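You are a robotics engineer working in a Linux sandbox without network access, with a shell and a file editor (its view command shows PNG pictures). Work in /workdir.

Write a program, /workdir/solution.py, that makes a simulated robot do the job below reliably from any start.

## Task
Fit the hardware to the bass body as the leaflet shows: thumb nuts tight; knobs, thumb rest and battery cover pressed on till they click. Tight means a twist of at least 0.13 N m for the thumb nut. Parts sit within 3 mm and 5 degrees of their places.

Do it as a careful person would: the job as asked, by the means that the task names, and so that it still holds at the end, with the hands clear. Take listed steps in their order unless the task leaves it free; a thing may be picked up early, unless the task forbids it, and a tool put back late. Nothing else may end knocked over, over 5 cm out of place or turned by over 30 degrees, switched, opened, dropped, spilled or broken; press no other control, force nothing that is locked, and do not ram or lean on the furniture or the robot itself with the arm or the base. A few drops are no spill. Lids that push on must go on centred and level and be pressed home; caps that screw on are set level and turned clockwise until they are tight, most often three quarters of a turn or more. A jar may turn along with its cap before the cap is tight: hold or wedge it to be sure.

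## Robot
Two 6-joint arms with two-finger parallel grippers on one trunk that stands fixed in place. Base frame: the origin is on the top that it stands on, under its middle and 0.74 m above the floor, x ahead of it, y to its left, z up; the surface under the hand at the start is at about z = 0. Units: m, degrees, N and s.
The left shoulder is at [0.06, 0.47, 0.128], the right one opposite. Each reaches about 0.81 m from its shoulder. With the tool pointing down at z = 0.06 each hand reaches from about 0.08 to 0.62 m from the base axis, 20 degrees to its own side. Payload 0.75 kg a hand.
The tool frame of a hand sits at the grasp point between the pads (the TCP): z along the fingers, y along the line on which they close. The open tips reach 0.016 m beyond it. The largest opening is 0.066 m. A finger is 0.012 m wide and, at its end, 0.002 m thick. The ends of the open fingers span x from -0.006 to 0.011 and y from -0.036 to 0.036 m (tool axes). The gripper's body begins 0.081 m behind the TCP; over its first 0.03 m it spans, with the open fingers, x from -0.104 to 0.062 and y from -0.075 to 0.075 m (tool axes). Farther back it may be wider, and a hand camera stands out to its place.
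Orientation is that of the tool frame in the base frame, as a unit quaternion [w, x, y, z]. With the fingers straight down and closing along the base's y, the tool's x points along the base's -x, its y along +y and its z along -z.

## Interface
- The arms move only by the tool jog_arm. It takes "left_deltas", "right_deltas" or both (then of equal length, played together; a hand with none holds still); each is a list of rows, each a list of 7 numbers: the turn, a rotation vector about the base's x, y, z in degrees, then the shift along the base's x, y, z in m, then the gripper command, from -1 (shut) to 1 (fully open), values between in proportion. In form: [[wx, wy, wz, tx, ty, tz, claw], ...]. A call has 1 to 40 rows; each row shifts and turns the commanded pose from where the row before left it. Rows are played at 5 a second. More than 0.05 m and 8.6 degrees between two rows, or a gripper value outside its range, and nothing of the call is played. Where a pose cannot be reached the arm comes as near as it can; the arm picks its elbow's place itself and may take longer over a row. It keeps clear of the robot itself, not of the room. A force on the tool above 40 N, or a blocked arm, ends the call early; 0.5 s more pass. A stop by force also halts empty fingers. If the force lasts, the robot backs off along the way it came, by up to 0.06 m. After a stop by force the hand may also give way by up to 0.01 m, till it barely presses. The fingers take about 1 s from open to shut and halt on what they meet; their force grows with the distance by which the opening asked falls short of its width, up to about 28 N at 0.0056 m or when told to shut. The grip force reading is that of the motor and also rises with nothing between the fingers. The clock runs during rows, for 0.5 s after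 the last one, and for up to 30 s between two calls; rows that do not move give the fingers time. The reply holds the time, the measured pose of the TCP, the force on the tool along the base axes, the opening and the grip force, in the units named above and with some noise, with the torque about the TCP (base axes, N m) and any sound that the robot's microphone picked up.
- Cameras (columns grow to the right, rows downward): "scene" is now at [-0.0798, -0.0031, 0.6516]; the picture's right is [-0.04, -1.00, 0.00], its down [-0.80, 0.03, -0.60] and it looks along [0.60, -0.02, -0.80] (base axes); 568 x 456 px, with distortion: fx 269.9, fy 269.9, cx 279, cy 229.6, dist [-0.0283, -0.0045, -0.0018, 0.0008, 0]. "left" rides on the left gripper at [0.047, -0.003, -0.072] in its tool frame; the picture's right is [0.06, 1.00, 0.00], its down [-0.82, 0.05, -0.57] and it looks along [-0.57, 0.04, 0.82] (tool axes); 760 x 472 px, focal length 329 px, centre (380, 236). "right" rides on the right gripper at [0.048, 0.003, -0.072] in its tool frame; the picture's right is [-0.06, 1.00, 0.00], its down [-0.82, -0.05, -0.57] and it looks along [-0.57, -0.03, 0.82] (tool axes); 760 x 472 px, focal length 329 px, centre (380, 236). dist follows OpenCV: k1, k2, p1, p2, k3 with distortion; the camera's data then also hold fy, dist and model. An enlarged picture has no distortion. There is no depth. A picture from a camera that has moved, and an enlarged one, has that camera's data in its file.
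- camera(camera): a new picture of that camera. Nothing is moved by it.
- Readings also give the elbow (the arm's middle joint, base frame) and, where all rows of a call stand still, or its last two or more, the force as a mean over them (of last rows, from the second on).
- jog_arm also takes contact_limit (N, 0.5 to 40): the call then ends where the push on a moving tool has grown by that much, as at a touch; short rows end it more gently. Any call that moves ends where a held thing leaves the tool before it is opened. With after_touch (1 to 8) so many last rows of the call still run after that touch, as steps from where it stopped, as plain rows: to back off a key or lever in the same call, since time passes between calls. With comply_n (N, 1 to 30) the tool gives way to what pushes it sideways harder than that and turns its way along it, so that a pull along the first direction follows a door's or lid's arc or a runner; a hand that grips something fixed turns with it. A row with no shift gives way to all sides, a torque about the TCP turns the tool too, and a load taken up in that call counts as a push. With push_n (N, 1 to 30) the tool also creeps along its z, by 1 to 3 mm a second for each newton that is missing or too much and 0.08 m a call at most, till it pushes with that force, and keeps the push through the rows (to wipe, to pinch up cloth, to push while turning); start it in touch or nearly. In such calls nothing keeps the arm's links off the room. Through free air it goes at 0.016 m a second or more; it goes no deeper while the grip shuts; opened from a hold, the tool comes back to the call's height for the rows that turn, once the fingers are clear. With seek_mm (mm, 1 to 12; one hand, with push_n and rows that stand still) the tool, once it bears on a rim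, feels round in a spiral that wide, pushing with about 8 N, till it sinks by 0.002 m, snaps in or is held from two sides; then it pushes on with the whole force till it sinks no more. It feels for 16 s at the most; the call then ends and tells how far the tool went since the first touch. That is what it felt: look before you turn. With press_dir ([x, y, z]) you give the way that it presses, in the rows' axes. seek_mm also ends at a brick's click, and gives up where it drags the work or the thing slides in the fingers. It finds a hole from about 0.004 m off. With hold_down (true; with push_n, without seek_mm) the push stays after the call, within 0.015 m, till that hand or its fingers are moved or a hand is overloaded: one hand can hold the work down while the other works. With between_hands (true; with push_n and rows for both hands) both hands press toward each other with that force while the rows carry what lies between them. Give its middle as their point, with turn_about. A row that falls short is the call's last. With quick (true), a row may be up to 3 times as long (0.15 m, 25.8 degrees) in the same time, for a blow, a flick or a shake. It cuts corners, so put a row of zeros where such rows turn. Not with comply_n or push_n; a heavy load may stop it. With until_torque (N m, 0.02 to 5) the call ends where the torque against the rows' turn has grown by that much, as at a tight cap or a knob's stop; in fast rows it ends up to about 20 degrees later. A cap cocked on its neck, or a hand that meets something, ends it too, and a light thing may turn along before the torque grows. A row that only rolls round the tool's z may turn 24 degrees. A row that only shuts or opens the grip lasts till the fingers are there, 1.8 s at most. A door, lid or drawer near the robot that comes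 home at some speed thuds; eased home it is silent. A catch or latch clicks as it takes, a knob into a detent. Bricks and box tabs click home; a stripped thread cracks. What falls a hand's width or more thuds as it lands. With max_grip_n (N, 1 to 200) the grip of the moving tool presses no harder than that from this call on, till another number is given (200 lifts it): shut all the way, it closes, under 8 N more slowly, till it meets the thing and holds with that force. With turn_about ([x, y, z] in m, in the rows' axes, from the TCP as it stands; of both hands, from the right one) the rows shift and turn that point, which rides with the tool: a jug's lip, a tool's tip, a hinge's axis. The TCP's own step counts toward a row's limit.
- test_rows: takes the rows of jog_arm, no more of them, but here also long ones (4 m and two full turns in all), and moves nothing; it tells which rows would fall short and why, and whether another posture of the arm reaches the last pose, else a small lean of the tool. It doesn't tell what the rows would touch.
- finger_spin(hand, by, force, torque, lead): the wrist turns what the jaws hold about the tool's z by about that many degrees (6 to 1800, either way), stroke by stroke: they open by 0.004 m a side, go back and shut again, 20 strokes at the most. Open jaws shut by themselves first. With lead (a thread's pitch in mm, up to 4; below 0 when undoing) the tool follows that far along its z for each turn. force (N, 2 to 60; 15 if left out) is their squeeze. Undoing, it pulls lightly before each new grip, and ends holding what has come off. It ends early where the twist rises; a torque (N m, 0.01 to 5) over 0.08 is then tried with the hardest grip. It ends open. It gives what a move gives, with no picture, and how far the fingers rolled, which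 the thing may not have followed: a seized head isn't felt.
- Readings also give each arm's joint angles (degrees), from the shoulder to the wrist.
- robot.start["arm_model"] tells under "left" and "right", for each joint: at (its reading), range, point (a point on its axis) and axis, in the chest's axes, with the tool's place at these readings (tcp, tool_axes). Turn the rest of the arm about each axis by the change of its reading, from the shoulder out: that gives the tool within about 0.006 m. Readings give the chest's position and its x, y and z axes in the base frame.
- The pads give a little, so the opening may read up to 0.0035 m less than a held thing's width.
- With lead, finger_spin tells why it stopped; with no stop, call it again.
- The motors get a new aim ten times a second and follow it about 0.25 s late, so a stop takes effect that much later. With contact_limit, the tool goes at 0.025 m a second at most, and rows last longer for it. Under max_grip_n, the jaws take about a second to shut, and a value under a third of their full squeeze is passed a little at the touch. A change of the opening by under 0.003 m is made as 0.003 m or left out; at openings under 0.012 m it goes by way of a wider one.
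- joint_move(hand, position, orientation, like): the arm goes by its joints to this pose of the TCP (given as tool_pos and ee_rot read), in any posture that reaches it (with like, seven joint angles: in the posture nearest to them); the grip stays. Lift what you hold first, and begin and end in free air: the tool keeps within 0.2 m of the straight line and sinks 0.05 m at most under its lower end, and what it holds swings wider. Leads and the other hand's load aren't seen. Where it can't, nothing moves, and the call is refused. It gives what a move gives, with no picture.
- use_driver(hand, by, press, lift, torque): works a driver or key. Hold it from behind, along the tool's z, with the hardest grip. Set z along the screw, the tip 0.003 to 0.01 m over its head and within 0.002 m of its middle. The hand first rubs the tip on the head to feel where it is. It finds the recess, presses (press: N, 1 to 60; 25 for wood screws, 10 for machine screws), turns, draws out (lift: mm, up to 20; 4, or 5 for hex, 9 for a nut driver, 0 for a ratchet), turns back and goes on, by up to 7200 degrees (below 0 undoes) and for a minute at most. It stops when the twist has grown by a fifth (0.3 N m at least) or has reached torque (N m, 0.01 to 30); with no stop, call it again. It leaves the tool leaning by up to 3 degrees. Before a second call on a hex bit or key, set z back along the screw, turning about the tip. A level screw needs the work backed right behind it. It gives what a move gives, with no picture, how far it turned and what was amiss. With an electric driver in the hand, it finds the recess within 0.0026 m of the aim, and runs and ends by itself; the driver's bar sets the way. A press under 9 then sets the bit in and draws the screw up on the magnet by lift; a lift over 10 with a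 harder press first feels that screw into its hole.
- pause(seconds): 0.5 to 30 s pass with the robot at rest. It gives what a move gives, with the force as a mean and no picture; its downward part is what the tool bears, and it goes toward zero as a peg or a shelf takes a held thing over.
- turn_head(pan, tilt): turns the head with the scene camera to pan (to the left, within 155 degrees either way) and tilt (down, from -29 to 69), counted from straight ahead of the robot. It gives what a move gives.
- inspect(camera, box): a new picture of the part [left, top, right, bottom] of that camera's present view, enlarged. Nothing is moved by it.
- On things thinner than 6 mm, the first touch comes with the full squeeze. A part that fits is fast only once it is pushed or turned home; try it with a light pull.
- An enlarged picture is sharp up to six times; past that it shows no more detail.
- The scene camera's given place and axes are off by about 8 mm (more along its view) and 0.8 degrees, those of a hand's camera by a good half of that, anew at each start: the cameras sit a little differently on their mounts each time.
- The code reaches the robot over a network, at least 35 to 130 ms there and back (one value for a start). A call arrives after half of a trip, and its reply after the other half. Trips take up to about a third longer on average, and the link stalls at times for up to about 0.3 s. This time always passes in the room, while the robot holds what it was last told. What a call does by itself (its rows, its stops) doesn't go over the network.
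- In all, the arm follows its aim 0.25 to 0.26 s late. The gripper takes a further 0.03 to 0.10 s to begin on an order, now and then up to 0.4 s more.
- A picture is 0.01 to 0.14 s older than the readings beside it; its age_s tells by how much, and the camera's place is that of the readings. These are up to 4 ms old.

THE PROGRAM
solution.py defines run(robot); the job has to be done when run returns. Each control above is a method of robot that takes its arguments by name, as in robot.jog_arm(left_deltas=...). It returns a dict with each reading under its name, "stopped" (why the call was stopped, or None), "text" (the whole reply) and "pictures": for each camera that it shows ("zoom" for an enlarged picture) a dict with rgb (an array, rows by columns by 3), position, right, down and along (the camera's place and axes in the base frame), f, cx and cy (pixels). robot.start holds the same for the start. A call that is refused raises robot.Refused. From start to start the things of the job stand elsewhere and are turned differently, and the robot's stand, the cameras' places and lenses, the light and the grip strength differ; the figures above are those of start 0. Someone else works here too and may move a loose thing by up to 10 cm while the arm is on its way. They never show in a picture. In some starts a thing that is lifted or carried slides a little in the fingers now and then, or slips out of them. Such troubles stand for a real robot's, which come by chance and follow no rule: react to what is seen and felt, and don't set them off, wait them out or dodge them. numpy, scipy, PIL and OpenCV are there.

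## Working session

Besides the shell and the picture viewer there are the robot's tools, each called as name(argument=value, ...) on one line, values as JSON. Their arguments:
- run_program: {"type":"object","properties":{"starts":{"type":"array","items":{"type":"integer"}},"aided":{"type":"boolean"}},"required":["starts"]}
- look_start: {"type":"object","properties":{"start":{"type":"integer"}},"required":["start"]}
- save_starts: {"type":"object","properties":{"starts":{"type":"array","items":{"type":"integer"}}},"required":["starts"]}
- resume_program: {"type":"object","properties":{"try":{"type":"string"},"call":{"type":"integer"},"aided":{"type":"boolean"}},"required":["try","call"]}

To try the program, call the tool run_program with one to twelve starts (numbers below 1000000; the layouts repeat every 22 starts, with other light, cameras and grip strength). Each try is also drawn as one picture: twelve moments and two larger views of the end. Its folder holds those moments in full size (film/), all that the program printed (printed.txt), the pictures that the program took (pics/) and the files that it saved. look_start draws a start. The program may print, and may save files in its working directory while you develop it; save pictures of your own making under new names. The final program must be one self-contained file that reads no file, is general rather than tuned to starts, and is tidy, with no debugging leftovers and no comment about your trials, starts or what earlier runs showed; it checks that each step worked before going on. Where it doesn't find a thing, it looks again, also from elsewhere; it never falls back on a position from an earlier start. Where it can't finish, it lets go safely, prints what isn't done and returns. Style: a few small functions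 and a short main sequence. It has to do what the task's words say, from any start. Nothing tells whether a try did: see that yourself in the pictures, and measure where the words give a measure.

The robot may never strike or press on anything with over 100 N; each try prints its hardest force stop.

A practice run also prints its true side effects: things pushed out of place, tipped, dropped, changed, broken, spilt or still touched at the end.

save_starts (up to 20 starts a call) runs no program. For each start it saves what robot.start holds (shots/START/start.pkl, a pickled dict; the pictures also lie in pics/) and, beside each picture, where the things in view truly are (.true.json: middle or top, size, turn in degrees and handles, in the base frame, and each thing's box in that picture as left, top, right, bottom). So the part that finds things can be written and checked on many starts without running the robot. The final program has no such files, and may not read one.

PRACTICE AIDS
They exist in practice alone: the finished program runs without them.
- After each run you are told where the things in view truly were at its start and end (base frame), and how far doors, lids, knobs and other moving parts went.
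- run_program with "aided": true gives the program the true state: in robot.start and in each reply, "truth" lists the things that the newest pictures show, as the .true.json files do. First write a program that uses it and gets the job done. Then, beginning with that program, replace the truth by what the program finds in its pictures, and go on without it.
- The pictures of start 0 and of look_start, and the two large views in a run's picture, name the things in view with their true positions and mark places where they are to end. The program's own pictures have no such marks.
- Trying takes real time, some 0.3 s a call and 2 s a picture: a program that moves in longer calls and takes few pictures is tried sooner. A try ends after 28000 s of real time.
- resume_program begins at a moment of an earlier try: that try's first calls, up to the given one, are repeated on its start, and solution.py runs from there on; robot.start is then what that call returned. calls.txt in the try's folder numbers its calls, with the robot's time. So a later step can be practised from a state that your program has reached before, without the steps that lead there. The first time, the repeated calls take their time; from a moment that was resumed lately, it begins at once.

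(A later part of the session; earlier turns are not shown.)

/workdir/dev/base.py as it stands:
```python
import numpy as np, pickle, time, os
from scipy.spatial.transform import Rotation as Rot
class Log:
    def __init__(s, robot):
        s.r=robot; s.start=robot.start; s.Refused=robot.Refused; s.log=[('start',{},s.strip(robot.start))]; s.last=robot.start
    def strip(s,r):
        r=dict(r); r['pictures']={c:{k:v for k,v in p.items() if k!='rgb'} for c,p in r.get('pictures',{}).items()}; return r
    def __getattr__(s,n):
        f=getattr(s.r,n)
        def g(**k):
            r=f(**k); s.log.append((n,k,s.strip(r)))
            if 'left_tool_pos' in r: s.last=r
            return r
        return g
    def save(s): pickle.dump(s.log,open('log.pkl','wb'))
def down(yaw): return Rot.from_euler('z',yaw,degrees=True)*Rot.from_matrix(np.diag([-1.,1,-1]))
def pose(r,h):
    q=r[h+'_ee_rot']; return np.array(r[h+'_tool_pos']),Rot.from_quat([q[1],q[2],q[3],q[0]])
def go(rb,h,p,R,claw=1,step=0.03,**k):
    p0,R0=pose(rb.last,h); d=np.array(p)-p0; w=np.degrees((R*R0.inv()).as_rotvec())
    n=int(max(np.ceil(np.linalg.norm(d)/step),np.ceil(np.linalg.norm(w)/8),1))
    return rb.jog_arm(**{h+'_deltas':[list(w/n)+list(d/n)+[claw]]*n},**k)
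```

```bash
cd /workdir; d=$(ls -d runs/* | tail -1); ls $d $d/pics; cat $d/printed.txt
```

```text
runs/003_start0:
calls.txt
film
film.png
log.pkl
pics
printed.txt
solution.py

runs/003_start0/pics:
000_left.json
000_left.png
000_right.json
000_right.png
000_scene.json
000_scene.png
062_left.json
062_left.png
064_left.json
064_left.png
066_left.json
066_left.png
068_left.json
068_left.png
071_left.json
071_left.png
073_left.json
073_left.png
075_left.json
075_left.png
078_left.json
078_left.png
080_left.json
080_left.png
082_left.json
082_left.png
084_left.json
084_left.png
087_left.json
087_left.png
/workdir/runs/003_start0 True 2
go 4.2 [298.1   5.2 161. ] [0.23 0.   0.11] [62.9, 35.9, 0.0, 49.4, -0.1, 94.9, 63.0] [-5.3, 10.5, -2.9]
zero 5.0 [298.1   3.3 160.9] [ 0.   -0.11  0.23] [63.0, 36.1, 0.0, 49.1, -0.1, 94.8, 63.1] [-1.1, 3.8, 0.2]
zero 5.8 [298.    3.2 160.8] [ 0.   -0.11  0.23] [63.0, 36.1, 0.0, 49.1, -0.1, 94.8, 63.1] [-1.4, 3.9, -0.8]
zero 6.6 [298.    3.1 160.8] [ 0.   -0.11  0.23] [63.0, 36.1, 0.0, 49.1, -0.1, 94.8, 63.1] [-1.2, 4.0, 0.1]
ax0 1 7.5 [298.    3.  160.8] [ 0.   -0.11  0.23] [63.0, 36.1, 0.0, 49.1, -0.1, 94.8, 63.1] [-3.8, 7.1, -1.4]
ax0 1 8.3 [298.4   2.3 161.6] [-0.23 -0.23  0.23] [63.0, 36.2, 0.0, 48.8, -0.1, 94.8, 63.1] [-5.6, 10.4, -4.2]
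ax0 1 9.1 [299.2   1.8 161.2] [-0.23 -0.23  0.23] [63.0, 36.4, 0.0, 48.5, -0.1, 94.8, 63.1] [-5.8, 11.1, -2.9]
ax0 1 9.8 [299.6   1.3 161.1] [-0.23 -0.23  0.23] [62.9, 36.6, 0.0, 48.2, -0.1, 94.9, 63.1] [-6.1, 11.2, -3.0]
ax0 1 10.6 [301.3   2.  161.5] [-0.23 -0.23  0.23] [62.8, 36.7, 0.0, 47.9, -0.1, 95.1, 62.9] [-5.8, 11.4, -4.0]
ax0 1 11.4 [301.7   1.5 161.1] [-0.23 -0.23  0.23] [62.8, 36.8, 0.0, 47.7, -0.1, 95.2, 62.9] [-6.2, 10.9, -3.9]
ax0 -1 12.2 [301.8   1.5 161.2] [-0.23 -0.23  0.23] [62.7, 36.9, 0.0, 47.7, -0.1, 95.2, 62.9] [-5.6, 11.1, -3.6]
ax0 -1 13.0 [301.8   1.5 161.1] [-0.23 -0.34  0.23] [62.7, 36.9, 0.0, 47.7, -0.1, 95.2, 62.9] [0.0, 0.7, 0.9]
ax0 -1 13.8 [301.8   1.5 161. ] [-0.23 -0.23  0.23] [62.7, 36.9, 0.0, 47.7, -0.1, 95.2, 62.9] [-0.7, 2.8, -0.3]
ax0 -1 14.6 [301.7   1.4 161. ] [-0.23 -0.23  0.23] [62.8, 36.9, 0.0, 47.7, -0.1, 95.2, 62.9] [-1.3, 0.8, 0.0]
ax0 -1 15.4 [300.6   0.9 160.7] [-0.23 -0.23  0.23] [62.9, 36.9, 0.0, 47.7, -0.1, 95.2, 63.0] [1.8, -2.0, 1.6]
ax0 -1 16.2 [299.6   1.6 158.4] [ 0.23 -0.11  0.23] [62.9, 36.9, 0.0, 48.2, -0.1, 95.1, 63.1] [3.4, -5.2, 3.0]
ax0 -1 17.0 [298.8   1.4 157.8] [0.23 0.   0.23] [63.1, 36.9, 0.0, 48.3, -0.1, 95.1, 63.2] [2.8, -6.1, 3.1]
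ax0 -1 17.8 [298.6   1.4 157.6] [0.23 0.   0.23] [63.1, 36.9, 0.0, 48.3, -0.1, 95.0, 63.2] [2.5, -4.1, 3.0]
ax0 1 18.6 [298.5   1.4 157.5] [0.34 0.   0.23] [63.1, 36.9, 0.0, 48.3, -0.1, 95.0, 63.2] [2.5, -3.8, 2.2]
ax0 1 19.4 [298.5   1.4 157.4] [0.34 0.   0.23] [63.1, 36.9, 0.0, 48.3, -0.1, 95.0, 63.2] [0.5, -1.8, 1.1]
ax1 1 20.2 [298.5   1.3 157.3] [0.34 0.   0.23] [63.1, 36.9, 0.0, 48.4, -0.1, 95.0, 63.2] [2.7, -5.2, 2.3]
ax1 1 21.0 [298.    1.9 153.9] [0.46 0.11 0.23] [63.1, 36.9, 0.0, 49.0, -0.1, 94.6, 63.2] [3.6, -8.5, 2.9]
ax1 1 21.8 [297.9   3.2 151.8] [0.8  0.23 0.23] [63.1, 36.8, 0.0, 49.5, -0.1, 94.5, 63.2] [4.3, -9.5, 2.5]
ax1 1 22.6 [297.5   4.1 148.8] [1.15 0.46 0.23] [63.0, 36.8, 0.0, 50.1, -0.1, 94.2, 63.2] [5.6, -11.1, 3.3]
ax1 1 23.4 [297.5   4.3 148.4] [1.15 0.46 0.23] [63.0, 36.8, 0.0, 50.2, -0.1, 94.2, 63.2] [6.2, -10.4, 3.6]
ax1 1 24.1 [297.8   5.6 146.2] [1.38 0.46 0.23] [62.9, 36.8, 0.0, 50.7, -0.1, 94.0, 63.0] [5.4, -13.1, 2.6]
ax1 -1 24.9 [297.9   5.8 146.3] [1.38 0.46 0.23] [62.9, 36.7, 0.0, 50.7, -0.1, 94.0, 63.0] [3.4, -7.0, 0.5]
ax1 -1 25.7 [298.    5.7 146.6] [1.38 0.46 0.23] [62.9, 36.7, 0.0, 50.7, -0.1, 94.0, 63.0] [-0.6, 0.6, -2.8]
ax1 -1 26.5 [298.3   5.3 147.4] [1.15 0.46 0.23] [62.9, 36.7, 0.0, 50.5, -0.1, 94.1, 63.0] [-2.7, 4.1, -4.4]
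ax1 -1 27.3 [299.    4.1 151.2] [0.8  0.23 0.23] [62.9, 36.7, 0.0, 49.8, -0.1, 94.3, 63.0] [-3.4, 7.1, -3.4]
ax1 -1 28.1 [299.2   3.6 152.5] [0.69 0.23 0.23] [62.9, 36.7, 0.0, 49.6, -0.1, 94.4, 63.0] [-4.2, 7.5, -3.6]
ax1 -1 28.9 [299.4   2.8 155.4] [0.46 0.   0.23] [62.9, 36.7, 0.0, 49.0, -0.1, 94.6, 63.0] [-4.2, 8.8, -3.6]
ax1 -1 29.7 [299.4   2.6 155.6] [0.34 0.   0.23] [62.9, 36.7, 0.0, 48.9, -0.1, 94.6, 63.0] [-4.1, 8.2, -3.3]
ax1 -1 30.5 [299.9   1.6 159.1] [ 0.   -0.11  0.23] [63.0, 36.8, 0.0, 48.3, -0.1, 95.0, 63.1] [-4.7, 10.1, -3.4]
ax1 1 31.3 [299.8   1.5 159.1] [ 0.   -0.23  0.23] [63.0, 36.8, 0.0, 48.3, -0.1, 95.0, 63.1] [2.2, -3.9, 2.1]
ax1 1 32.1 [299.7   1.7 158.6] [ 0.11 -0.11  0.23] [63.0, 36.8, 0.0, 48.4, -0.1, 94.9, 63.1] [3.5, -5.6, 2.6]
ax2 1 32.9 [299.3   1.8 158. ] [ 0.23 -0.11  0.23] [63.0, 36.8, 0.0, 48.5, -0.1, 94.9, 63.1] [-2.1, 4.6, -2.8]
ax2 1 33.6 [299.    2.3 158.2] [0.23 0.   0.23] [63.0, 36.8, 0.0, 48.4, -0.1, 95.1, 63.1] [-4.5, 8.2, -4.1]
ax2 1 34.4 [299.    2.3 160.2] [0.23 0.   0.23] [63.0, 36.8, 0.0, 48.0, -0.1, 95.5, 63.1] [-4.6, 9.9, -4.7]
ax2 1 35.2 [298.9   2.2 160.4] [0.23 0.   0.23] [63.0, 36.8, 0.0, 48.0, -0.1, 95.5, 63.1] [-1.7, 3.2, -2.2]
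ax2 1 36.0 [298.8   2.5 160.5] [0.23 0.   0.23] [63.0, 36.8, 0.0, 47.9, -0.1, 95.6, 63.1] [-3.9, 7.2, -3.7]
ax2 1 36.8 [298.7   2.2 163.1] [ 0.23 -0.11  0.23] [63.0, 36.8, 0.0, 47.4, -0.1, 96.0, 63.1] [-5.2, 9.4, -3.7]
ax2 -1 37.7 [298.7   2.1 163.3] [ 0.23 -0.11  0.23] [63.0, 36.8, 0.0, 47.4, -0.1, 96.0, 63.1] [-3.1, 7.2, -2.7]
ax2 -1 38.5 [298.7   2.  163.2] [ 0.23 -0.11  0.11] [63.0, 36.8, 0.0, 47.4, -0.1, 96.0, 63.1] [-1.6, 2.2, -0.1]
ax2 -1 39.3 [299.    1.4 162.7] [ 0.11 -0.23  0.11] [63.0, 36.8, 0.0, 47.4, -0.1, 95.8, 63.1] [2.3, -4.6, 2.7]
ax2 -1 40.1 [299.1   1.5 162.1] [ 0.11 -0.23  0.11] [63.0, 36.8, 0.0, 47.6, -0.1, 95.6, 63.1] [2.5, -5.1, 2.8]
ax2 -1 40.9 [299.1   1.2 161.9] [ 0.   -0.23  0.11] [63.0, 36.8, 0.0, 47.6, -0.1, 95.5, 63.1] [1.8, -4.0, 2.7]
ax2 -1 41.7 [298.8   1.4 159.1] [ 0.11 -0.11  0.11] [63.0, 36.8, 0.0, 48.2, -0.1, 95.1, 63.1] [3.4, -6.1, 3.4]
ax2 -1 42.5 [299.    1.6 157.2] [ 0.23 -0.11  0.11] [63.0, 36.8, 0.0, 48.5, -0.1, 94.8, 63.1] [2.8, -5.6, 3.1]
ax2 -1 43.2 [299.1   1.5 157.1] [ 0.23 -0.11  0.11] [63.0, 36.8, 0.0, 48.5, -0.1, 94.8, 63.1] [1.9, -3.1, 2.9]
ax2 1 44.0 [299.    1.6 156.9] [ 0.23 -0.11  0.11] [63.0, 36.8, 0.0, 48.6, -0.1, 94.8, 63.1] [3.2, -6.6, 3.4]
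ax2 1 44.8 [299.    1.6 156.8] [ 0.23 -0.11  0.11] [63.0, 36.8, 0.0, 48.6, -0.1, 94.8, 63.1] [-2.6, 3.8, -1.6]
go [0.3, 0.0, 0.25] 0 46.3 [298.9   1.3 230.7] [-0.34 -0.34  0.23] [63.0, 47.7, 0.0, 13.5, -0.1, 118.4, 63.2] [-1.9, 2.9, -0.4]
go [0.3, -0.1, 0.16] 0 47.2 [299.9  -0.6 224.3] [ 0.23 -0.11  0.11] [63.0, 48.6, 0.0, 13.2, -0.1, 118.5, 63.0] [1.4, -1.0, 0.4]
go [0.3, 0.1, 0.16] 0 49.0 [298.5  99.  153. ] [ 0.92  0.46 -0.34] [57.3, 17.7, 0.0, 80.6, 0.0, 82.8, 57.0] [4.6, -7.9, 0.8]
go [0.38, -0.1, 0.16] 0 50.8 [346.2 -12.3 165.6] [-1.15 -0.23 -0.23] [59.2, 54.4, 0.0, 13.9, 0.5, 110.7, 59.1] [-2.0, 3.3, -0.5]
go [0.38, 0.0, 0.16] 0 51.7 [351.7 -10.8 143.2] [ 0.57  0.8  -0.11] [58.6, 55.3, 0.0, 16.6, 0.4, 109.0, 58.6] [3.8, -7.5, -1.2]
go [0.38, 0.1, 0.16] 0 53.4 [381.5  98.6 167.8] [-0.34  0.23  0.34] [49.0, 27.4, 0.0, 62.4, 0.3, 90.1, 49.2] [7.9, -8.9, 3.0]
go [0.38, 0.0, 0.16] 90 56.4 [380.   20.7 174. ] [ 0.49 -2.71 75.03] [55.4, 53.1, 0.0, 14.8, -2.7, 112.6, 129.4] [-2.9, 5.0, -1.2]
go [0.38, -0.1, 0.16] 90 57.2 [379.6  19.6 173.4] [ 0.49 -2.71 75.03] [55.5, 53.6, 0.0, 13.9, -2.7, 113.0, 129.5] [-2.6, 3.2, 0.2]
go [0.38, 0.0, 0.16] 0 58.9 [378.3  13.1 167.2] [ 0.35 -1.18 45.79] [55.5, 54.7, 0.0, 12.9, -1.3, 112.4, 100.8] [-1.8, 2.0, 0.8]
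go [0.38, 0.0, 0.16] -90 60.8 [376.7   9.9 158.4] [0.57 0.   5.73] [55.5, 55.0, 0.0, 14.2, -0.2, 111.3, 61.2] [1.2, -1.8, 1.0]
go [0.38, -0.1, 0.16] -90 61.8 [376.8  10.  163.5] [ 0.11 -0.46  4.47] [55.5, 54.8, 0.0, 13.4, -0.3, 111.7, 59.8] [-2.1, 3.3, 0.7]
```

```bash
cd /workdir/runs/003_start0/pics; python3 -c "
from PIL import Image
W=Image.new('RGB',(760*2,472*2))
for i,n in enumerate(['062','068','073','078']):
    W.paste(Image.open(f'{n}_left.png'),((i%2)*760,(i//2)*472))
W.save('/tmp/b.png')
"; cd ..; python3 -c "
import pickle
L=pickle.load(open('log.pkl','rb'))
for n,k,r in L[-24:]:
    if n=='jog_arm': print(r['stopped'], '|', r['text'].split('time:')[0][:400], '|', r['text'].split('head pan')[1][20:400])
"
```

```text
None |  | 
None |  | 
None |  | 
None |  | 
None |  | 
None |  | 
None |  | 
None |  | 
None |  | 
None |  | 
None |  | 
None |  | 
```

View /tmp/b.png

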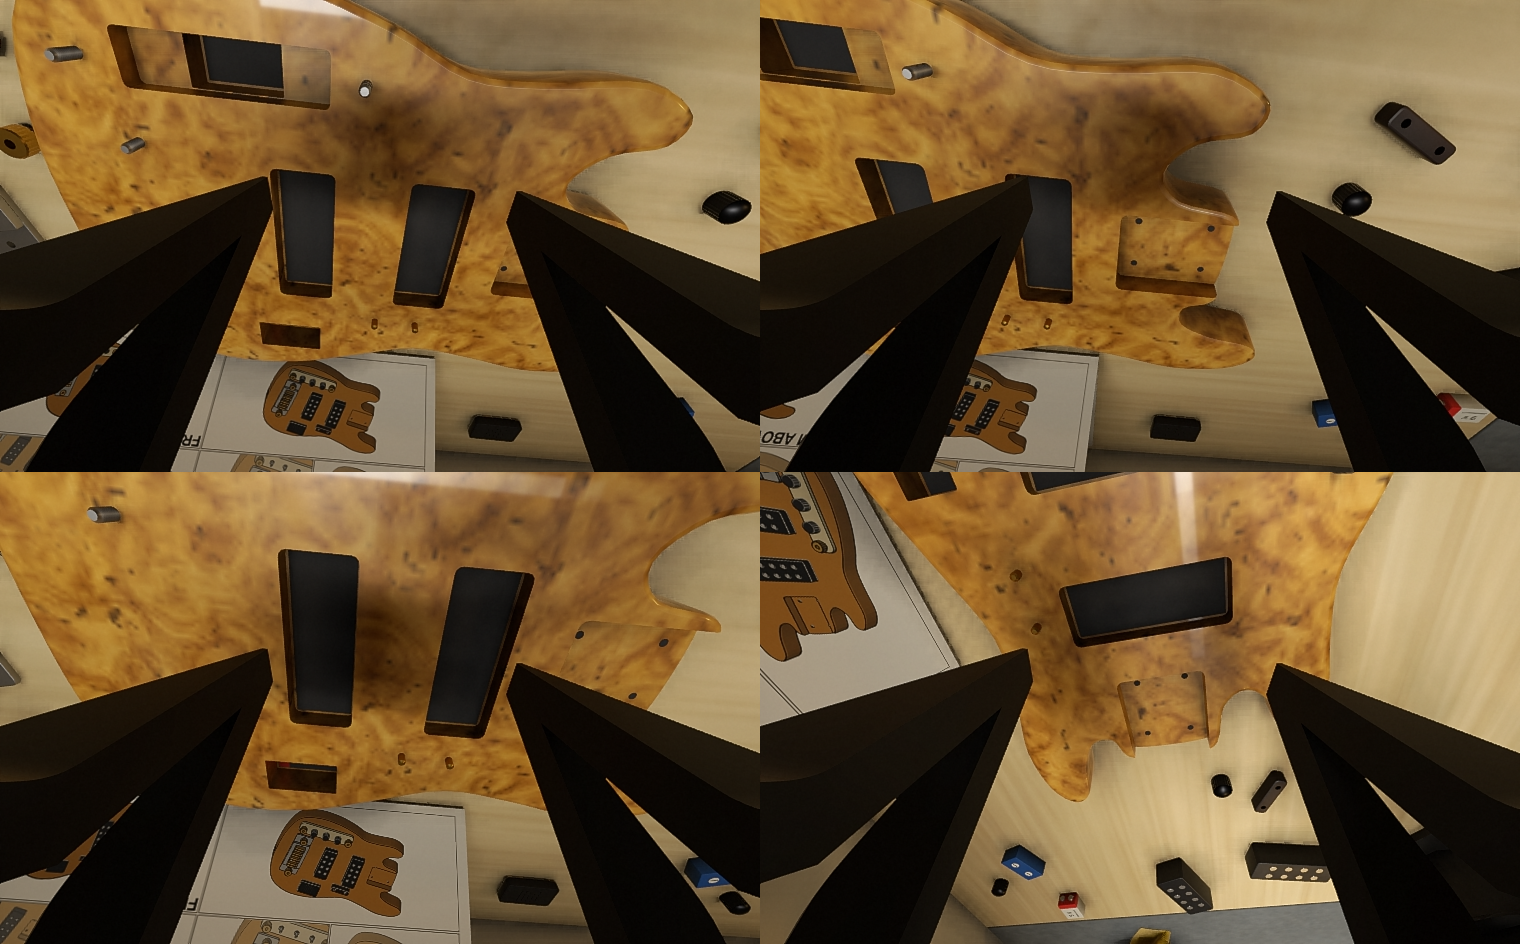

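```bash
cd /workdir; cat > dev/kin.py <<'EOF'
import numpy as np
from scipy.spatial.transform import Rotation as Rot
def T(R=np.eye(3),p=(0,0,0)):
    M=np.eye(4); M[:3,:3]=R; M[:3,3]=p; return M
def rv(v): return Rot.from_rotvec(v).as_matrix()
def Rz(a): return rv([0,0,np.radians(a)])
def Ry(a): return rv([0,np.radians(a),0])
def Rx(a): return rv([np.radians(a),0,0])
DOWN=np.diag([-1.,1,-1])
IDX=[0,1,3,4,5,6]
def read_pose(r,h):
    q=r[h+'_ee_rot']; return T(Rot.from_quat([q[1],q[2],q[3],q[0]]).as_matrix(),r[h+'_tool_pos'])
def read_q(r,h): return np.radians(np.array(r[h+'_joint angles'])[IDX])
def cam_pose(p):
    R=np.array([p['right'],p['down'],p['along']],float).T
    u,_,v=np.linalg.svd(R); return T(u@v,p['position'])
class Kin:
    def __init__(s,start,h):
        m=start['arm_model'][h]; s.q0=np.radians(np.array(m['at'])[IDX]); s.lim=np.radians(np.array(m['range'])[IDX])
        s.pt=np.array(m['point'])[IDX]+start['chest position']; a=np.array(m['axis'])[IDX]; s.ax=a/np.linalg.norm(a,axis=1)[:,None]
        u,_,v=np.linalg.svd(np.array(m['tool_axes']).T)
        s.M=T(u@v,np.array(m['tcp'])+start['chest position'])
    def fk(s,q,jac=False):
        A=np.eye(4); ax=[]; pt=[]
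        for i in range(6):
            ax.append(A[:3,:3]@s.ax[i]); pt.append(A[:3,:3]@s.pt[i]+A[:3,3])
            R=rv(s.ax[i]*(q[i]-s.q0[i])); A=A@T(R,s.pt[i]-R@s.pt[i])
        A=A@s.M
        if not jac: return A
        ax=np.array(ax); pt=np.array(pt)
        return A,np.vstack([ax.T,np.cross(ax,A[:3,3]-pt).T]),pt
    def ik(s,G,q,n=30):
        q=np.array(q,float)
        for _ in range(n):
            A,J,_p=s.fk(q,True); e=diff(G,A)
            if np.abs(e).max()<1e-7: break
            d=np.linalg.solve(J.T@J+1e-6*np.eye(6),J.T@e); d*=min(1,0.4/np.abs(d).max()); q=q+d
        return q
def diff(G,A): return np.r_[Rot.from_matrix(G[:3,:3]@A[:3,:3].T).as_rotvec(),G[:3,3]-A[:3,3]]
def show(d): return f"{np.round(np.degrees(d[:3]),2)} {np.round(d[3:]*1000,1)}"
class Arm:
    def __init__(s,rb,h):
        s.rb=rb; s.h=h; s.k=Kin(rb.start,h); s.cmd=read_pose(rb.start,h); s.claw=1
    def rows(s,G,step=0.03,turn=8):
        d=diff(G,s.cmd); n=int(max(np.ceil(np.linalg.norm(d[3:])/step),np.ceil(np.degrees(np.linalg.norm(d[:3]))/turn),1))
        return [list(np.degrees(d[:3])/n)+list(d[3:]/n)+[s.claw]]*n
    def go(s,G,step=0.03,turn=8,hold=0,**k):
        r=s.rb.jog_arm(**{s.h+'_deltas':s.rows(G,step,turn)+[[0]*6+[s.claw]]*hold},**k); s.cmd=G.copy(); return r
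    def jump(s,G,like=None):
        x,y,z,w=Rot.from_matrix(G[:3,:3]).as_quat()
        k={} if like is None else {'like':like}
        r=s.rb.joint_move(hand=s.h,position=list(G[:3,3]),orientation=[w,x,y,z],**k); s.cmd=G.copy(); return r
def tool(p,yaw=0,lean=0): return T(Rz(yaw)@Ry(-lean)@DOWN,p)
def zoom_on(rb,cam,pic,P,k):
    C=cam_pose(pic); x=C[:3,:3].T@(np.array(P)-C[:3,3]); u=x[:2]/x[2]
    if 'dist' in pic:
        r2=u@u; u=u*(1+pic['dist'][0]*r2+pic['dist'][1]*r2*r2)
    u=u*pic['f']+[pic['cx'],pic['cy']]; H,W=pic['rgb'].shape[:2]; w,h=W/k/2,H/k/2
    u=np.clip(u,[w,h],[W-w,H-h])
    return rb.inspect(camera=cam,box=[int(u[0]-w),int(u[1]-h),int(u[0]+w),int(u[1]+h)])
EOF
cat > solution.py <<'EOF'
import sys; sys.path.insert(0,'/workdir/dev')
from base import Log
from kin import *
def run(robot):
    rb=Log(robot)
    try: main(rb)
    finally: rb.save()
def main(rb):
    A={h:Arm(rb,h) for h in ('left','right')}
    body=[t for t in rb.start['truth'] if t['name']=='bass body'][0]
    B=T(Rz(body['yaw']),body['centre'])
    park={'left':tool([0.25,0.45,0.25],0),'right':tool([0.25,-0.45,0.25],0)}
    for h in A: A[h].go(park[h])
    pic=rb.camera(camera='scene')['pictures']['scene']
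    zoom_on(rb,'scene',pic,body['centre'],2.7)
    for x in (-0.07,0.03,0.13):
        for y in (-0.06,0.06):
            zoom_on(rb,'scene',pic,(B@[x,y,0.028,1])[:3],6)
    rng=np.random.default_rng(1)
    for h,sg in (('left',1),('right',-1)):
        a=A[h]; sh=np.array([0.06,0.47*sg]); c=np.array(body['centre'][:2]); d=c-sh; az=np.degrees(np.arctan2(d[1],d[0]))
        for i,(rad,daz,z,yaw,lean) in enumerate([(0.36,0,0.2,0,10),(0.45,10,0.17,-30,0),(0.53,-10,0.14,30,0),(0.53,10,0.11,90,0),(0.52,0,0.12,140,0),(0.48,5,0.1,0,0),(0.55,0,0.1,-90,0),(0.5,-5,0.12,-140,0),(0.6,0,0.12,0,20),(0.25,0,0.25,0,10),(0.4,40*sg,0.2,-110*sg,20)]):
            p=np.r_[sh+rad*np.array([np.cos(np.radians(az+daz)),np.sin(np.radians(az+daz))]),z]
            G=tool(p,az+daz+yaw,lean)
            r=a.go(G,hold=2)
            print(h,i,r['stopped'],show(diff(read_pose(r,h),G)),'fk',show(diff(a.k.fk(read_q(r,h)),read_pose(r,h))),r[h+'_joint angles'])
            rb.camera(camera=h)
        a.go(park[h]@T(p=[0,0,0]))
EOF
```

```text
(no output)
```

run_program(starts=[0,4,7,15], aided=true)

```text
start 0: the program ran to its end; ended at 84 s after 56 calls; force stops 0; side effects: none; picture: runs/004_start0/film.png
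truly, at the start (base frame, m): bass body middle [0.379, 0.005, 0.028], turned -90.0 degrees; pickup middle [0.262, 0.397, 0.014], turned -105.0 degrees; pickup middle [0.397, 0.438, 0.014], turned 21.0 degrees; preamp module middle [0.596, 0.351, 0.009], turned -68.0 degrees; block battery middle [0.57, 0.476, 0.009], turned -88.0 degrees; bridge plate middle [0.384, -0.313, 0.006], turned -78.0 degrees; saddle middle [0.358, -0.389, 0.009], turned -141.0 degrees; saddle middle [0.319, -0.449, 0.009], turned -68.0 degrees; saddle middle [0.493, -0.273, 0.009], turned 152.0 degrees; saddle middle [0.319, -0.553, 0.009], turned 113.0 degrees; control plate middle [0.103, -0.216, 0.016], turned -54.0 degrees; battery cover middle [0.664, 0.175, 0.006], turned 88.0 degrees; thumb rest middle [0.292, 0.265, 0.008], turned -115.0 degrees; dome knob middle [0.159, 0.258, 0.009], turned 24.0 degrees; dome knob middle [0.34, 0.247, 0.009], turned -77.0 degrees; dome knob middle [0.655, 0.408, 0.009], turned 101.0 degrees
truly, at the end (base frame, m): bass body middle [0.379, 0.005, 0.028], turned -90.0 degrees; pickup middle [0.262, 0.397, 0.014], turned -105.0 degrees; pickup middle [0.397, 0.438, 0.014], turned 21.0 degrees; preamp module middle [0.596, 0.351, 0.009], turned -68.0 degrees; block battery middle [0.57, 0.476, 0.009], turned -88.0 degrees; bridge plate middle [0.384, -0.313, 0.006], turned -78.0 degrees; saddle middle [0.358, -0.389, 0.009], turned -141.0 degrees; saddle middle [0.319, -0.449, 0.009], turned -68.0 degrees; saddle middle [0.493, -0.273, 0.009], turned 152.0 degrees; saddle middle [0.319, -0.553, 0.009], turned 113.0 degrees; control plate middle [0.103, -0.216, 0.016], turned -54.0 degrees; battery cover middle [0.664, 0.175, 0.006], turned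 88.0 degrees; thumb rest middle [0.292, 0.265, 0.008], turned -115.0 degrees; dome knob middle [0.159, 0.258, 0.009], turned 24.0 degrees; dome knob middle [0.34, 0.247, 0.009], turned -77.0 degrees; dome knob middle [0.655, 0.408, 0.009], turned 101.0 degrees
eft 3 None [ 0.6  -0.25 -0.66] [-2.6  3.1  0.7] fk [-0.01  0.07  0.02] [-0.4 -0.6  0.2] [45.8, 36.9, 0.0, 57.2, -0.5, 86.2, 89.6]
left 4 None [ 2.54  0.61 -0.29] [  0.7   2.9 -14.8] fk [ 0.04 -0.08  0.12] [ 0.2 -0.1  0.2] [55.7, 36.9, 0.0, 58.3, -1.0, 87.2, 140.0]
left 5 None [ 1.24  1.82 -0.02] [ -2.6   0.8 -12. ] fk [ 0.04 -0.    0.06] [ 0.1 -0.2 -0.2] [50.5, 28.4, 0.0, 76.3, 0.6, 77.5, -0.2]
left 6 None [1.12 1.43 0.24] [-0.7  3.3  0.5] fk [ 0.02 -0.09 -0.05] [-0.1 -0.3  0. ] [55.3, 44.5, 0.0, 45.5, 0.4, 91.7, -90.1]
left 7 None [3.57 1.68 0.38] [  0.2   2.3 -14.2] fk [-0.1  -0.05  0.09] [0.2 0.1 0. ] [60.5, 33.2, 0.0, 64.7, -0.3, 85.9, -139.6]
left 8 None [ 0.03  0.95 -0.37] [-1.6  5.3 -0.5] fk [-0.01 -0.03 -0.09] [-0.2 -0.4  0.2] [55.1, 37.3, 0.0, 57.0, 1.1, 66.3, -1.1]
left 9 None [-0.42  0.75 -0.18] [ 0.6 -1.4  3.7] fk [-0.03 -0.02 -0.  ] [ 0.7 -0.5  0.2] [54.8, -26.6, 0.0, 111.3, 1.0, 85.4, -0.9]
left 10 None [ 0.13  2.1  -0.12] [-3.1  0.9  2.6] fk [ 0.02 -0.11  0.1 ] [0.5 0.  0.1] [6.8, 14.4, 0.0, 78.4, 17.7, 98.7, -117.6]
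right 0 None [ 0.34  0.83 -0.03] [-0.8 -4.   2.6] fk [-0.07  0.01 -0.05] [ 0.2 -0.4 -0.1] [55.3, -6.7, 0.0, 103.1, 1.0, 73.9, -0.9]
right 1 None [ 0.69  0.1  -0.01] [ 0.6 -3.6  2.4] fk [-0.05  0.02  0.01] [ 0.1 -0.2 -0.1] [65.7, 17.3, 0.0, 77.4, 0.4, 84.8, 29.5]
right 2 None [ 0.16  1.29 -0.08] [-2.1 -1.   1.1] fk [ 0.   -0.02 -0.03] [ 0.2 -0.4 -0.5] [45.8, 37.7, 0.0, 50.1, 1.0, 93.0, -30.2]
right 3 None [-1.22  1.43 -0.49] [ 1.3 -2.9  0.8] fk [ 0.06 -0.1   0.01] [0.1 0.1 0.2] [65.6, 38.7, 0.0, 54.0, 0.7, 88.9, -90.1]
right 4 None [-3.29  1.96 -0.02] [ -1.    0.1 -18.2] fk [-0.    0.02  0.06] [-0.  -0.2  0. ] [56.3, 38.6, 0.0, 56.0, -0.2, 89.2, -139.9]
right 5 None [-1.26  1.92 -0.03] [  0.2  -2.4 -13.9] fk [-0.05 -0.06  0.03] [-0.3 -0.  -0.7] [60.6, 28.5, 0.0, 76.6, 1.0, 77.0, -0.8]
right 6 None [-0.46 -0.34  0.53] [-1.8 -1.9  0.8] fk [ 0.07 -0.06 -0.08] [ 0.7 -0.5  0.3] [56.3, 42.9, 0.0, 48.3, -0.5, 88.9, 89.7]
right 7 None [-2.76  0.95  0.34] [ -0.8  -0.6 -16. ] fk [-0.02 -0.04  0.02] [ 0.   0.3 -0.2] [51.6, 32.7, 0.0, 65.9, -1.0, 84.1, 140.2]
right 8 None [0.24 1.07 0.11] [-3.3 -4.1 -0.4] fk [-0.07 -0.02  0.11] [ 0.1 -0.1 -0.6] [55.8, 37.2, 0.0, 57.3, 1.2, 66.0, -0.7]
right 9 None [0.23 1.02 0.13] [2.  1.7 1.5] fk [-0.04  0.04  0.09] [ 0.2 -0.2 -0.1] [55.0, -26.3, 0.0, 111.5, 1.2, 85.3, -1.3]
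right 10 None [-0.23  1.7   0.19] [-1.4 -1.2  3. ] fk [ 0.03 -0.06  0.01] [-0.3  0.1 -0.1] [7.4, 14.4, 0.0, 78.3, 17.6, 98.5, -117.8]

start 4: the program ran to its end; ended at 83 s after 56 calls; force stops 0; side effects: none; picture: runs/004_start4/film.png
truly, at the start (base frame, m): bass body middle [0.298, -0.005, 0.028], turned -3.0 degrees; pickup middle [0.541, 0.418, 0.014], turned 111.0 degrees; pickup middle [0.308, 0.29, 0.014], turned -135.0 degrees; preamp module middle [0.349, 0.202, 0.009], turned -163.0 degrees; block battery middle [0.281, 0.438, 0.009], turned -114.0 degrees; bridge plate middle [0.457, -0.282, 0.006], turned 92.0 degrees; saddle middle [0.353, -0.48, 0.009], turned 75.0 degrees; saddle middle [0.151, -0.222, 0.009], turned -117.0 degrees; saddle middle [0.206, -0.242, 0.009], turned -85.0 degrees; saddle middle [0.535, -0.352, 0.009], turned 13.0 degrees; control plate middle [0.227, -0.413, 0.016], turned -109.0 degrees; battery cover middle [0.607, 0.256, 0.006], turned -82.0 degrees; thumb rest middle [0.15, 0.249, 0.008], turned -159.0 degrees; dome knob middle [0.414, 0.358, 0.009], turned -59.0 degrees; dome knob middle [0.552, 0.321, 0.009], turned -28.0 degrees; dome knob middle [0.4, 0.45, 0.009], turned -120.0 degrees
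truly, at the end (base frame, m): bass body middle [0.298, -0.005, 0.028], turned -3.0 degrees; pickup middle [0.541, 0.418, 0.014], turned 111.0 degrees; pickup middle [0.308, 0.29, 0.014], turned -135.0 degrees; preamp module middle [0.349, 0.202, 0.009], turned -163.0 degrees; block battery middle [0.281, 0.438, 0.009], turned -114.0 degrees; bridge plate middle [0.457, -0.282, 0.006], turned 92.0 degrees; saddle middle [0.353, -0.48, 0.009], turned 75.0 degrees; saddle middle [0.151, -0.222, 0.009], turned -117.0 degrees; saddle middle [0.206, -0.242, 0.009], turned -85.0 degrees; saddle middle [0.535, -0.352, 0.009], turned 13.0 degrees; control plate middle [0.227, -0.413, 0.016], turned -109.0 degrees; battery cover middle [0.607, 0.256, 0.006], turned -82.0 degrees; thumb rest middle [0.15, 0.249, 0.008], turned -159.0 degrees; dome knob middle [0.414, 0.358, 0.009], turned -59.0 degrees; dome knob middle [0.552, 0.321, 0.009], turned -28.0 degrees; dome knob middle [0.4, 0.45, 0.009], turned -120.0 degrees
7, 29.7]
left 3 None [ 0.47 -0.33 -0.25] [-3.5  2.6  2.7] fk [ 0.16 -0.01  0.04] [-0.5  0.2 -0.2] [53.8, 36.8, 0.0, 57.1, -0.6, 86.4, 90.2]
left 4 None [ 2.7   0.09 -0.26] [ 0.5  2.6 -9.8] fk [-0.11 -0.06  0.13] [0.3 0.2 0.8] [63.6, 36.7, 0.0, 57.6, -1.1, 88.0, 140.1]
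left 5 None [ 0.95  1.7  -0.18] [ -0.9   1.2 -10.9] fk [-0.06  0.01  0.05] [ 0.1 -0.1  0.5] [58.0, 28.2, 0.0, 76.3, 1.0, 77.2, -0.8]
left 6 None [1.52 1.54 0.24] [0.1 3.8 1.2] fk [0.11 0.12 0.08] [-0.8 -0.1 -0.1] [63.0, 45.0, 0.0, 44.5, 0.7, 92.7, -90.1]
left 7 None [3.92 1.02 0.12] [  2.3   1.7 -12.5] fk [-0.03  0.13  0.08] [-0.1  0.4 -0.4] [68.2, 33.6, 0.0, 63.8, -0.4, 86.6, -140.0]
left 8 None [ 0.1   1.08 -0.48] [ 2.   2.9 -0.1] fk [-0.01 -0.05  0.05] [-0.1 -0.2  0.6] [62.7, 38.3, 0.0, 55.1, 1.3, 67.2, -1.3]
left 9 None [-0.22  0.94 -0.44] [ 2.2 -1.6  4.3] fk [-0.13  0.04  0.07] [-0.3  0.3  0.3] [62.1, -26.5, 0.0, 111.1, 1.3, 85.6, -1.6]
left 10 None [ 0.15  1.76 -0.35] [0.4 1.5 3.3] fk [0.04 0.03 0.02] [-0.1 -0.  -0. ] [14.5, 14.9, 0.0, 77.6, 17.8, 98.9, -118.0]
right 0 None [ 0.18  0.99 -0.41] [-1.8 -5.2  3.9] fk [-0.07 -0.01  0.06] [-0.1 -0.2 -0.1] [62.2, -7.0, 0.0, 103.2, 1.0, 74.2, -0.5]
right 1 None [ 0.47  0.06 -0.08] [ 0.5 -2.6  1.9] fk [ 0.1  -0.05  0.02] [-0.4  0.5  0.6] [72.7, 17.5, 0.0, 77.1, 0.2, 84.9, 29.8]
right 2 None [-0.01  1.22 -0.11] [-5.  -2.2  2.1] fk [ 0.09 -0.    0.01] [-0.   0.2 -0.1] [52.8, 36.9, 0.0, 51.3, 1.0, 92.5, -30.0]
right 3 None [-1.64  1.41 -0.61] [-0.6 -3.6  1.8] fk [ 0.08 -0.03  0.05] [0.1 0.2 0.8] [72.5, 38.5, 0.0, 54.1, 0.8, 89.3, -89.9]
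right 4 None [-3.38  1.66 -0.28] [ -3.4  -0.9 -15.5] fk [ 0.   -0.05 -0.16] [ 0.1  0.2 -0.1] [63.2, 38.0, 0.0, 56.6, -0.1, 89.1, -139.3]
right 5 None [-1.34  1.58 -0.01] [ -0.3  -5.2 -12. ] fk [ 0.1  -0.01  0.02] [-0.1  0.4  0.6] [67.3, 27.6, 0.0, 77.5, 1.0, 76.7, -0.9]
right 6 None [-0.55 -0.81  0.17] [-3.5 -4.1 -0.1] fk [0.04 0.02 0.02] [-0.4  0.4 -0.4] [63.4, 42.1, 0.0, 50.1, -0.9, 87.9, 90.3]
right 7 None [-3.03  0.36  0.38] [ -2.2  -1.1 -12.9] fk [0.06 0.04 0.02] [-0.  -0.1  0.3] [58.5, 32.2, 0.0, 66.1, -1.2, 84.4, 140.3]
right 8 None [-0.03  0.81 -0.  ] [-2.8 -5.8 -1.3] fk [ 0.02 -0.05 -0.02] [0.3 0.3 0.3] [62.6, 36.9, 0.0, 57.9, 0.8, 65.6, -0.4]
right 9 None [ 0.71  0.76 -0.25] [ 0.2 -0.4  4. ] fk [ 0.06 -0.03 -0.  ] [-0.3  0.4  0.3] [62.0, -27.3, 0.0, 111.8, 1.1, 85.2, -0.6]
right 10 None [-0.43  2.07 -0.07] [-2.3 -3.7  1.9] fk [ 0.05 -0.05 -0.09] [ 0.2  0.3 -0. ] [13.8, 14.4, 0.0, 78.6, 17.7, 98.6, -117.8]

start 7: the program ran to its end; ended at 85 s after 56 calls; force stops 0; side effects: none; picture: runs/004_start7/film.png
truly, at the start (base frame, m): bass body middle [0.307, 0.054, 0.028], turned -176.0 degrees; pickup middle [0.162, 0.311, 0.014], turned -48.0 degrees; pickup middle [0.236, 0.453, 0.014], turned 66.0 degrees; preamp module middle [0.482, 0.338, 0.009], turned 153.0 degrees; block battery middle [0.352, 0.24, 0.009], turned 6.0 degrees; bridge plate middle [0.431, -0.193, 0.006], turned 106.0 degrees; saddle middle [0.607, -0.335, 0.009], turned -145.0 degrees; saddle middle [0.409, -0.341, 0.009], turned 101.0 degrees; saddle middle [0.275, -0.321, 0.009], turned 119.0 degrees; saddle middle [0.368, -0.472, 0.009], turned -131.0 degrees; control plate middle [0.1, -0.208, 0.016], turned 31.0 degrees; battery cover middle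 [0.536, 0.472, 0.006], turned -90.0 degrees; thumb rest middle [0.621, 0.395, 0.008], turned -152.0 degrees; dome knob middle [0.583, 0.329, 0.009], turned -153.0 degrees; dome knob middle [0.612, 0.191, 0.009], turned 47.0 degrees; dome knob middle [0.36, 0.347, 0.009], turned 82.0 degrees
truly, at the end (base frame, m): bass body middle [0.307, 0.054, 0.028], turned -176.0 degrees; pickup middle [0.162, 0.311, 0.014], turned -48.0 degrees; pickup middle [0.236, 0.453, 0.014], turned 66.0 degrees; preamp module middle [0.482, 0.338, 0.009], turned 153.0 degrees; block battery middle [0.352, 0.24, 0.009], turned 6.0 degrees; bridge plate middle [0.431, -0.193, 0.006], turned 106.0 degrees; saddle middle [0.607, -0.335, 0.009], turned -145.0 degrees; saddle middle [0.409, -0.341, 0.009], turned 101.0 degrees; saddle middle [0.275, -0.321, 0.009], turned 119.0 degrees; saddle middle [0.368, -0.472, 0.009], turned -131.0 degrees; control plate middle [0.1, -0.208, 0.016], turned 31.0 degrees; battery cover middle [0.536, 0.472, 0.006], turned -90.0 degrees; thumb rest middle [0.621, 0.395, 0.008], turned -152.0 degrees; dome knob middle [0.583, 0.329, 0.009], turned -153.0 degrees; dome knob middle [0.612, 0.191, 0.009], turned 47.0 degrees; dome knob middle [0.36, 0.347, 0.009], turned 82.0 degrees
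left 3 None [ 0.56 -0.53 -0.46] [-4.7  1.4 -0.8] fk [0.01 0.17 0.05] [ 0.1  0.  -0.3] [49.8, 36.8, 0.0, 57.8, -0.6, 85.6, 90.1]
left 4 None [ 2.44 -0.04 -0.03] [ -2.2   1.  -12.6] fk [ 0.02  0.05 -0.01] [0.  0.1 0.2] [59.9, 36.5, 0.0, 58.6, -1.2, 87.0, 140.6]
left 5 None [0.84 1.63 0.4 ] [ -1.9   1.1 -12.7] fk [-0.09 -0.01 -0.04] [-0.7 -0.2  0.5] [54.1, 28.0, 0.0, 77.0, 0.9, 76.6, -0.1]
left 6 None [0.99 1.58 0.26] [ 0.1  1.9 -0.4] fk [-0.   -0.12  0.06] [ 0.2  0.  -0.2] [58.9, 44.9, 0.0, 45.0, 0.7, 91.7, -90.1]
left 7 None [3.78 1.76 0.4 ] [  0.4   0.4 -14.3] fk [-0.11 -0.09  0.03] [-0.1 -0.3  0.7] [64.3, 33.8, 0.0, 63.6, -0.1, 86.6, -139.6]
left 8 None [-0.06  1.17 -0.52] [ 0.4  4.9 -1.9] fk [-0.01 -0.    0.04] [-0.5 -0.2 -0. ] [58.6, 37.6, 0.0, 56.8, 1.5, 66.2, -1.4]
left 9 None [-0.45  1.   -0.26] [ 1.2 -0.2  3.2] fk [ 0.02 -0.02 -0.  ] [-0.2 -0.2 -0.1] [58.1, -26.8, 0.0, 111.6, 1.3, 85.4, -1.4]
left 10 None [ 0.2   2.02 -0.27] [-2.4  0.3  3.6] fk [-0.02 -0.02  0.12] [0.1 0.1 0.1] [10.6, 14.5, 0.0, 78.1, 17.8, 98.9, -117.6]
right 0 None [ 0.12  0.99 -0.27] [-1.2 -5.4  2. ] fk [-0.01 -0.16  0.04] [0.1 0.1 0.3] [64.1, -6.9, 0.0, 103.4, 0.9, 73.8, -0.6]
right 1 None [0.53 0.22 0.01] [ 1.6 -2.6  1.1] fk [-0.04 -0.07 -0.05] [ 0.4 -0.3  0.6] [74.3, 17.6, 0.0, 77.1, 0.3, 84.9, 29.5]
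right 2 None [-0.03  1.22 -0.19] [ 0.3 -1.   0.5] fk [-0.01  0.06  0.02] [ 0.  -0.2 -0.6] [54.3, 38.2, 0.0, 49.4, 1.0, 93.2, -30.3]
right 3 None [-1.58  1.14 -0.28] [ 1.4 -3.   1.4] fk [ 0.01 -0.03  0.04] [-0.  -0.2  0.4] [74.3, 38.7, 0.0, 53.9, 0.6, 89.2, -90.3]
right 4 None [-3.51  1.58 -0.39] [ -0.2  -1.5 -17.3] fk [-0.05 -0.11 -0.01] [-0.1  0.   0.2] [64.8, 38.4, 0.0, 56.2, -0.2, 89.2, -139.6]
right 5 None [-1.85  1.65  0.03] [  1.1  -3.  -12.8] fk [-0.05  0.01  0.04] [-0.4 -0.4 -0. ] [69.2, 28.5, 0.0, 76.3, 0.9, 77.6, -0.9]
right 6 None [-0.44 -0.37  0.28] [-2.  -3.1  1.3] fk [ 0.01 -0.04  0.02] [ 0.1 -0.2  0.4] [65.0, 42.7, 0.0, 48.6, -0.5, 88.9, 89.9]
right 7 None [-3.05  0.47  0.22] [ -1.8  -2.7 -14.2] fk [ 0.07  0.05 -0.01] [-0.1 -0.3  0.5] [60.2, 32.1, 0.0, 66.5, -1.0, 84.2, 140.3]
right 8 None [-0.01  0.6   0.29] [-2.1 -4.7  1.8] fk [-0.1   0.01 -0.09] [ 0.4 -0.5 -0.4] [64.5, 37.1, 0.0, 57.1, 0.7, 66.2, -0.6]
right 9 None [-0.11  1.09  0.15] [0.3 1.  6.2] fk [ 0.01 -0.01  0.04] [ 0.2 -0.1  0.4] [63.9, -26.4, 0.0, 110.6, 1.1, 86.4, -1.0]
right 10 None [-0.41  1.65  0.03] [-2.2 -2.5  4.5] fk [ 0.07 -0.02 -0.03] [ 0.5 -0.4  0.2] [15.8, 14.2, 0.0, 78.3, 17.7, 98.7, -117.8]

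start 15: the program ran to its end; ended at 85 s after 56 calls; force stops 0; side effects: none; picture: runs/004_start15/film.png
truly, at the start (base frame, m): bass body middle [0.261, 0.005, 0.028], turned 81.0 degrees; pickup middle [0.435, 0.333, 0.014], turned -165.0 degrees; pickup middle [0.47, 0.465, 0.014], turned 159.0 degrees; preamp module middle [0.212, 0.276, 0.009], turned 49.0 degrees; block battery middle [0.617, 0.243, 0.009], turned 163.0 degrees; bridge plate middle [0.357, -0.274, 0.006], turned -99.0 degrees; saddle middle [0.529, -0.49, 0.009], turned 12.0 degrees; saddle middle [0.437, -0.392, 0.009], turned -52.0 degrees; saddle middle [0.477, -0.47, 0.009], turned -11.0 degrees; saddle middle [0.617, -0.293, 0.009], turned -19.0 degrees; control plate middle [0.264, -0.424, 0.016], turned -5.0 degrees; battery cover middle [0.295, 0.375, 0.006], turned 11.0 degrees; thumb rest middle [0.524, 0.257, 0.008], turned -31.0 degrees; dome knob middle [0.599, 0.4, 0.009], turned 53.0 degrees; dome knob middle [0.354, 0.327, 0.009], turned 1.0 degrees; dome knob middle [0.223, 0.331, 0.009], turned -157.0 degrees
truly, at the end (base frame, m): bass body middle [0.261, 0.005, 0.028], turned 81.0 degrees; pickup middle [0.435, 0.333, 0.014], turned -165.0 degrees; pickup middle [0.47, 0.465, 0.014], turned 159.0 degrees; preamp module middle [0.212, 0.276, 0.009], turned 49.0 degrees; block battery middle [0.617, 0.243, 0.009], turned 163.0 degrees; bridge plate middle [0.357, -0.274, 0.006], turned -99.0 degrees; saddle middle [0.529, -0.49, 0.009], turned 12.0 degrees; saddle middle [0.437, -0.392, 0.009], turned -52.0 degrees; saddle middle [0.477, -0.47, 0.009], turned -11.0 degrees; saddle middle [0.617, -0.293, 0.009], turned -19.0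 degrees; control plate middle [0.264, -0.424, 0.016], turned -5.0 degrees; battery cover middle [0.295, 0.375, 0.006], turned 11.0 degrees; thumb rest middle [0.524, 0.257, 0.008], turned -31.0 degrees; dome knob middle [0.599, 0.4, 0.009], turned 53.0 degrees; dome knob middle [0.354, 0.327, 0.009], turned 1.0 degrees; dome knob middle [0.223, 0.331, 0.009], turned -157.0 degrees
29.4]
left 3 None [ 0.64 -0.53 -0.6 ] [-3.   2.   4.3] fk [-0.14 -0.04  0.03] [-0.1 -0.6  0.4] [57.1, 36.9, 0.0, 56.5, -0.7, 86.7, 89.9]
left 4 None [ 2.47 -0.44 -0.21] [ 0.5  0.9 -5.1] fk [ 0.06 -0.03  0.01] [-0.1  0.  -0.3] [67.1, 36.7, 0.0, 56.9, -1.4, 88.5, 140.3]
left 5 None [1.41 1.69 0.03] [-1.3  1.1 -9.9] fk [-0.07 -0.07  0.02] [0.7 0.1 0.1] [61.3, 28.3, 0.0, 76.0, 0.8, 77.7, -0.5]
left 6 None [1.54 1.61 0.28] [1.4 1.5 1.1] fk [-0.13 -0.06  0.06] [ 0.5 -0.   0.5] [66.1, 45.6, 0.0, 43.3, 0.8, 93.0, -90.2]
left 7 None [3.76 1.08 0.38] [  2.3  -0.2 -12.9] fk [ 0.13  0.04 -0.03] [ 0.6  0.3 -0.5] [71.4, 34.0, 0.0, 63.2, -0.2, 86.8, -139.9]
left 8 None [ 0.16  1.12 -0.38] [1.2 3.3 0.8] fk [ 0.02  0.06 -0.01] [-0.5 -0.  -0.3] [66.0, 38.0, 0.0, 55.6, 1.4, 67.1, -1.2]
left 9 None [-0.37  0.87 -0.52] [ 1.5 -4.4  4.5] fk [-0.03  0.14 -0.02] [-0.3 -0.3  0.1] [65.8, -26.1, 0.0, 110.8, 1.3, 85.4, -1.3]
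left 10 None [ 0.5   2.15 -0.23] [-0.3 -1.3  4.1] fk [0.06 0.06 0.04] [ 0.2  0.2 -0.3] [18.1, 15.2, 0.0, 77.1, 17.8, 99.4, -117.3]
right 0 None [-0.09  1.13  0.12] [-1.  -5.3  2.4] fk [-0.01  0.02 -0.07] [ 0.3 -0.4 -0.4] [66.2, -6.8, 0.0, 103.3, 1.2, 74.1, -1.1]
right 1 None [ 0.37  0.29 -0.14] [ 2.  -4.6  1.8] fk [-0.08 -0.07  0.01] [-0.1 -0.2  0.1] [76.6, 17.3, 0.0, 77.5, 0.3, 85.0, 29.6]
right 2 None [-0.05  1.22 -0.39] [-1.6 -3.5  0.1] fk [0.05 0.   0.01] [ 0.4  0.  -0.5] [56.6, 37.2, 0.0, 51.2, 1.0, 92.3, -30.1]
right 3 None [-1.83  1.13 -0.39] [ 0.7 -4.8 -1.2] fk [ 0.13 -0.07  0.06] [ 0.5 -0.   0.3] [76.6, 38.3, 0.0, 55.1, 0.6, 88.5, -90.2]
right 4 None [-3.55  1.03  0.01] [ -2.2  -0.9 -16.8] fk [ 0.05  0.02 -0.1 ] [ 0.  -0.4  0.1] [67.4, 38.0, 0.0, 56.8, -0.4, 88.8, -139.6]
right 5 None [-1.81  1.52  0.28] [  0.6  -3.3 -13.6] fk [-0.05  0.03 -0.1 ] [ 0.3 -0.2 -0. ] [71.5, 28.4, 0.0, 76.6, 0.9, 77.3, -1.0]
right 6 None [-0.   -0.58  0.34] [-2.6 -2.2  0.1] fk [-0.03  0.   -0.03] [ 0.5 -0.  -0.3] [67.4, 42.5, 0.0, 49.3, -0.5, 88.0, 90.0]
right 7 None [-2.72  0.28  0.2 ] [ -3.2  -1.7 -13.9] fk [-0.   -0.02  0.02] [ 0.2 -0.2  0.2] [62.7, 31.9, 0.0, 66.8, -1.0, 83.8, 140.5]
right 8 None [-0.17  1.1   0.1 ] [-3.5 -4.2 -0.6] fk [-0.05  0.06  0.  ] [ 0.1  0.  -0.2] [66.9, 37.4, 0.0, 56.9, 1.1, 66.4, -0.4]
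right 9 None [0.36 1.28 0.21] [-1.1  3.2  3.4] fk [ 0.01 -0.04  0.  ] [ 0.1 -0.2  0.1] [66.5, -26.5, 0.0, 111.3, 1.4, 85.4, -0.7]
right 10 None [-0.72  2.06  0.22] [-1.6 -0.5  2. ] fk [ 0.05 -0.07  0.04] [-0.1  0.   0. ] [18.5, 14.7, 0.0, 78.1, 17.6, 98.8, -117.6]
```

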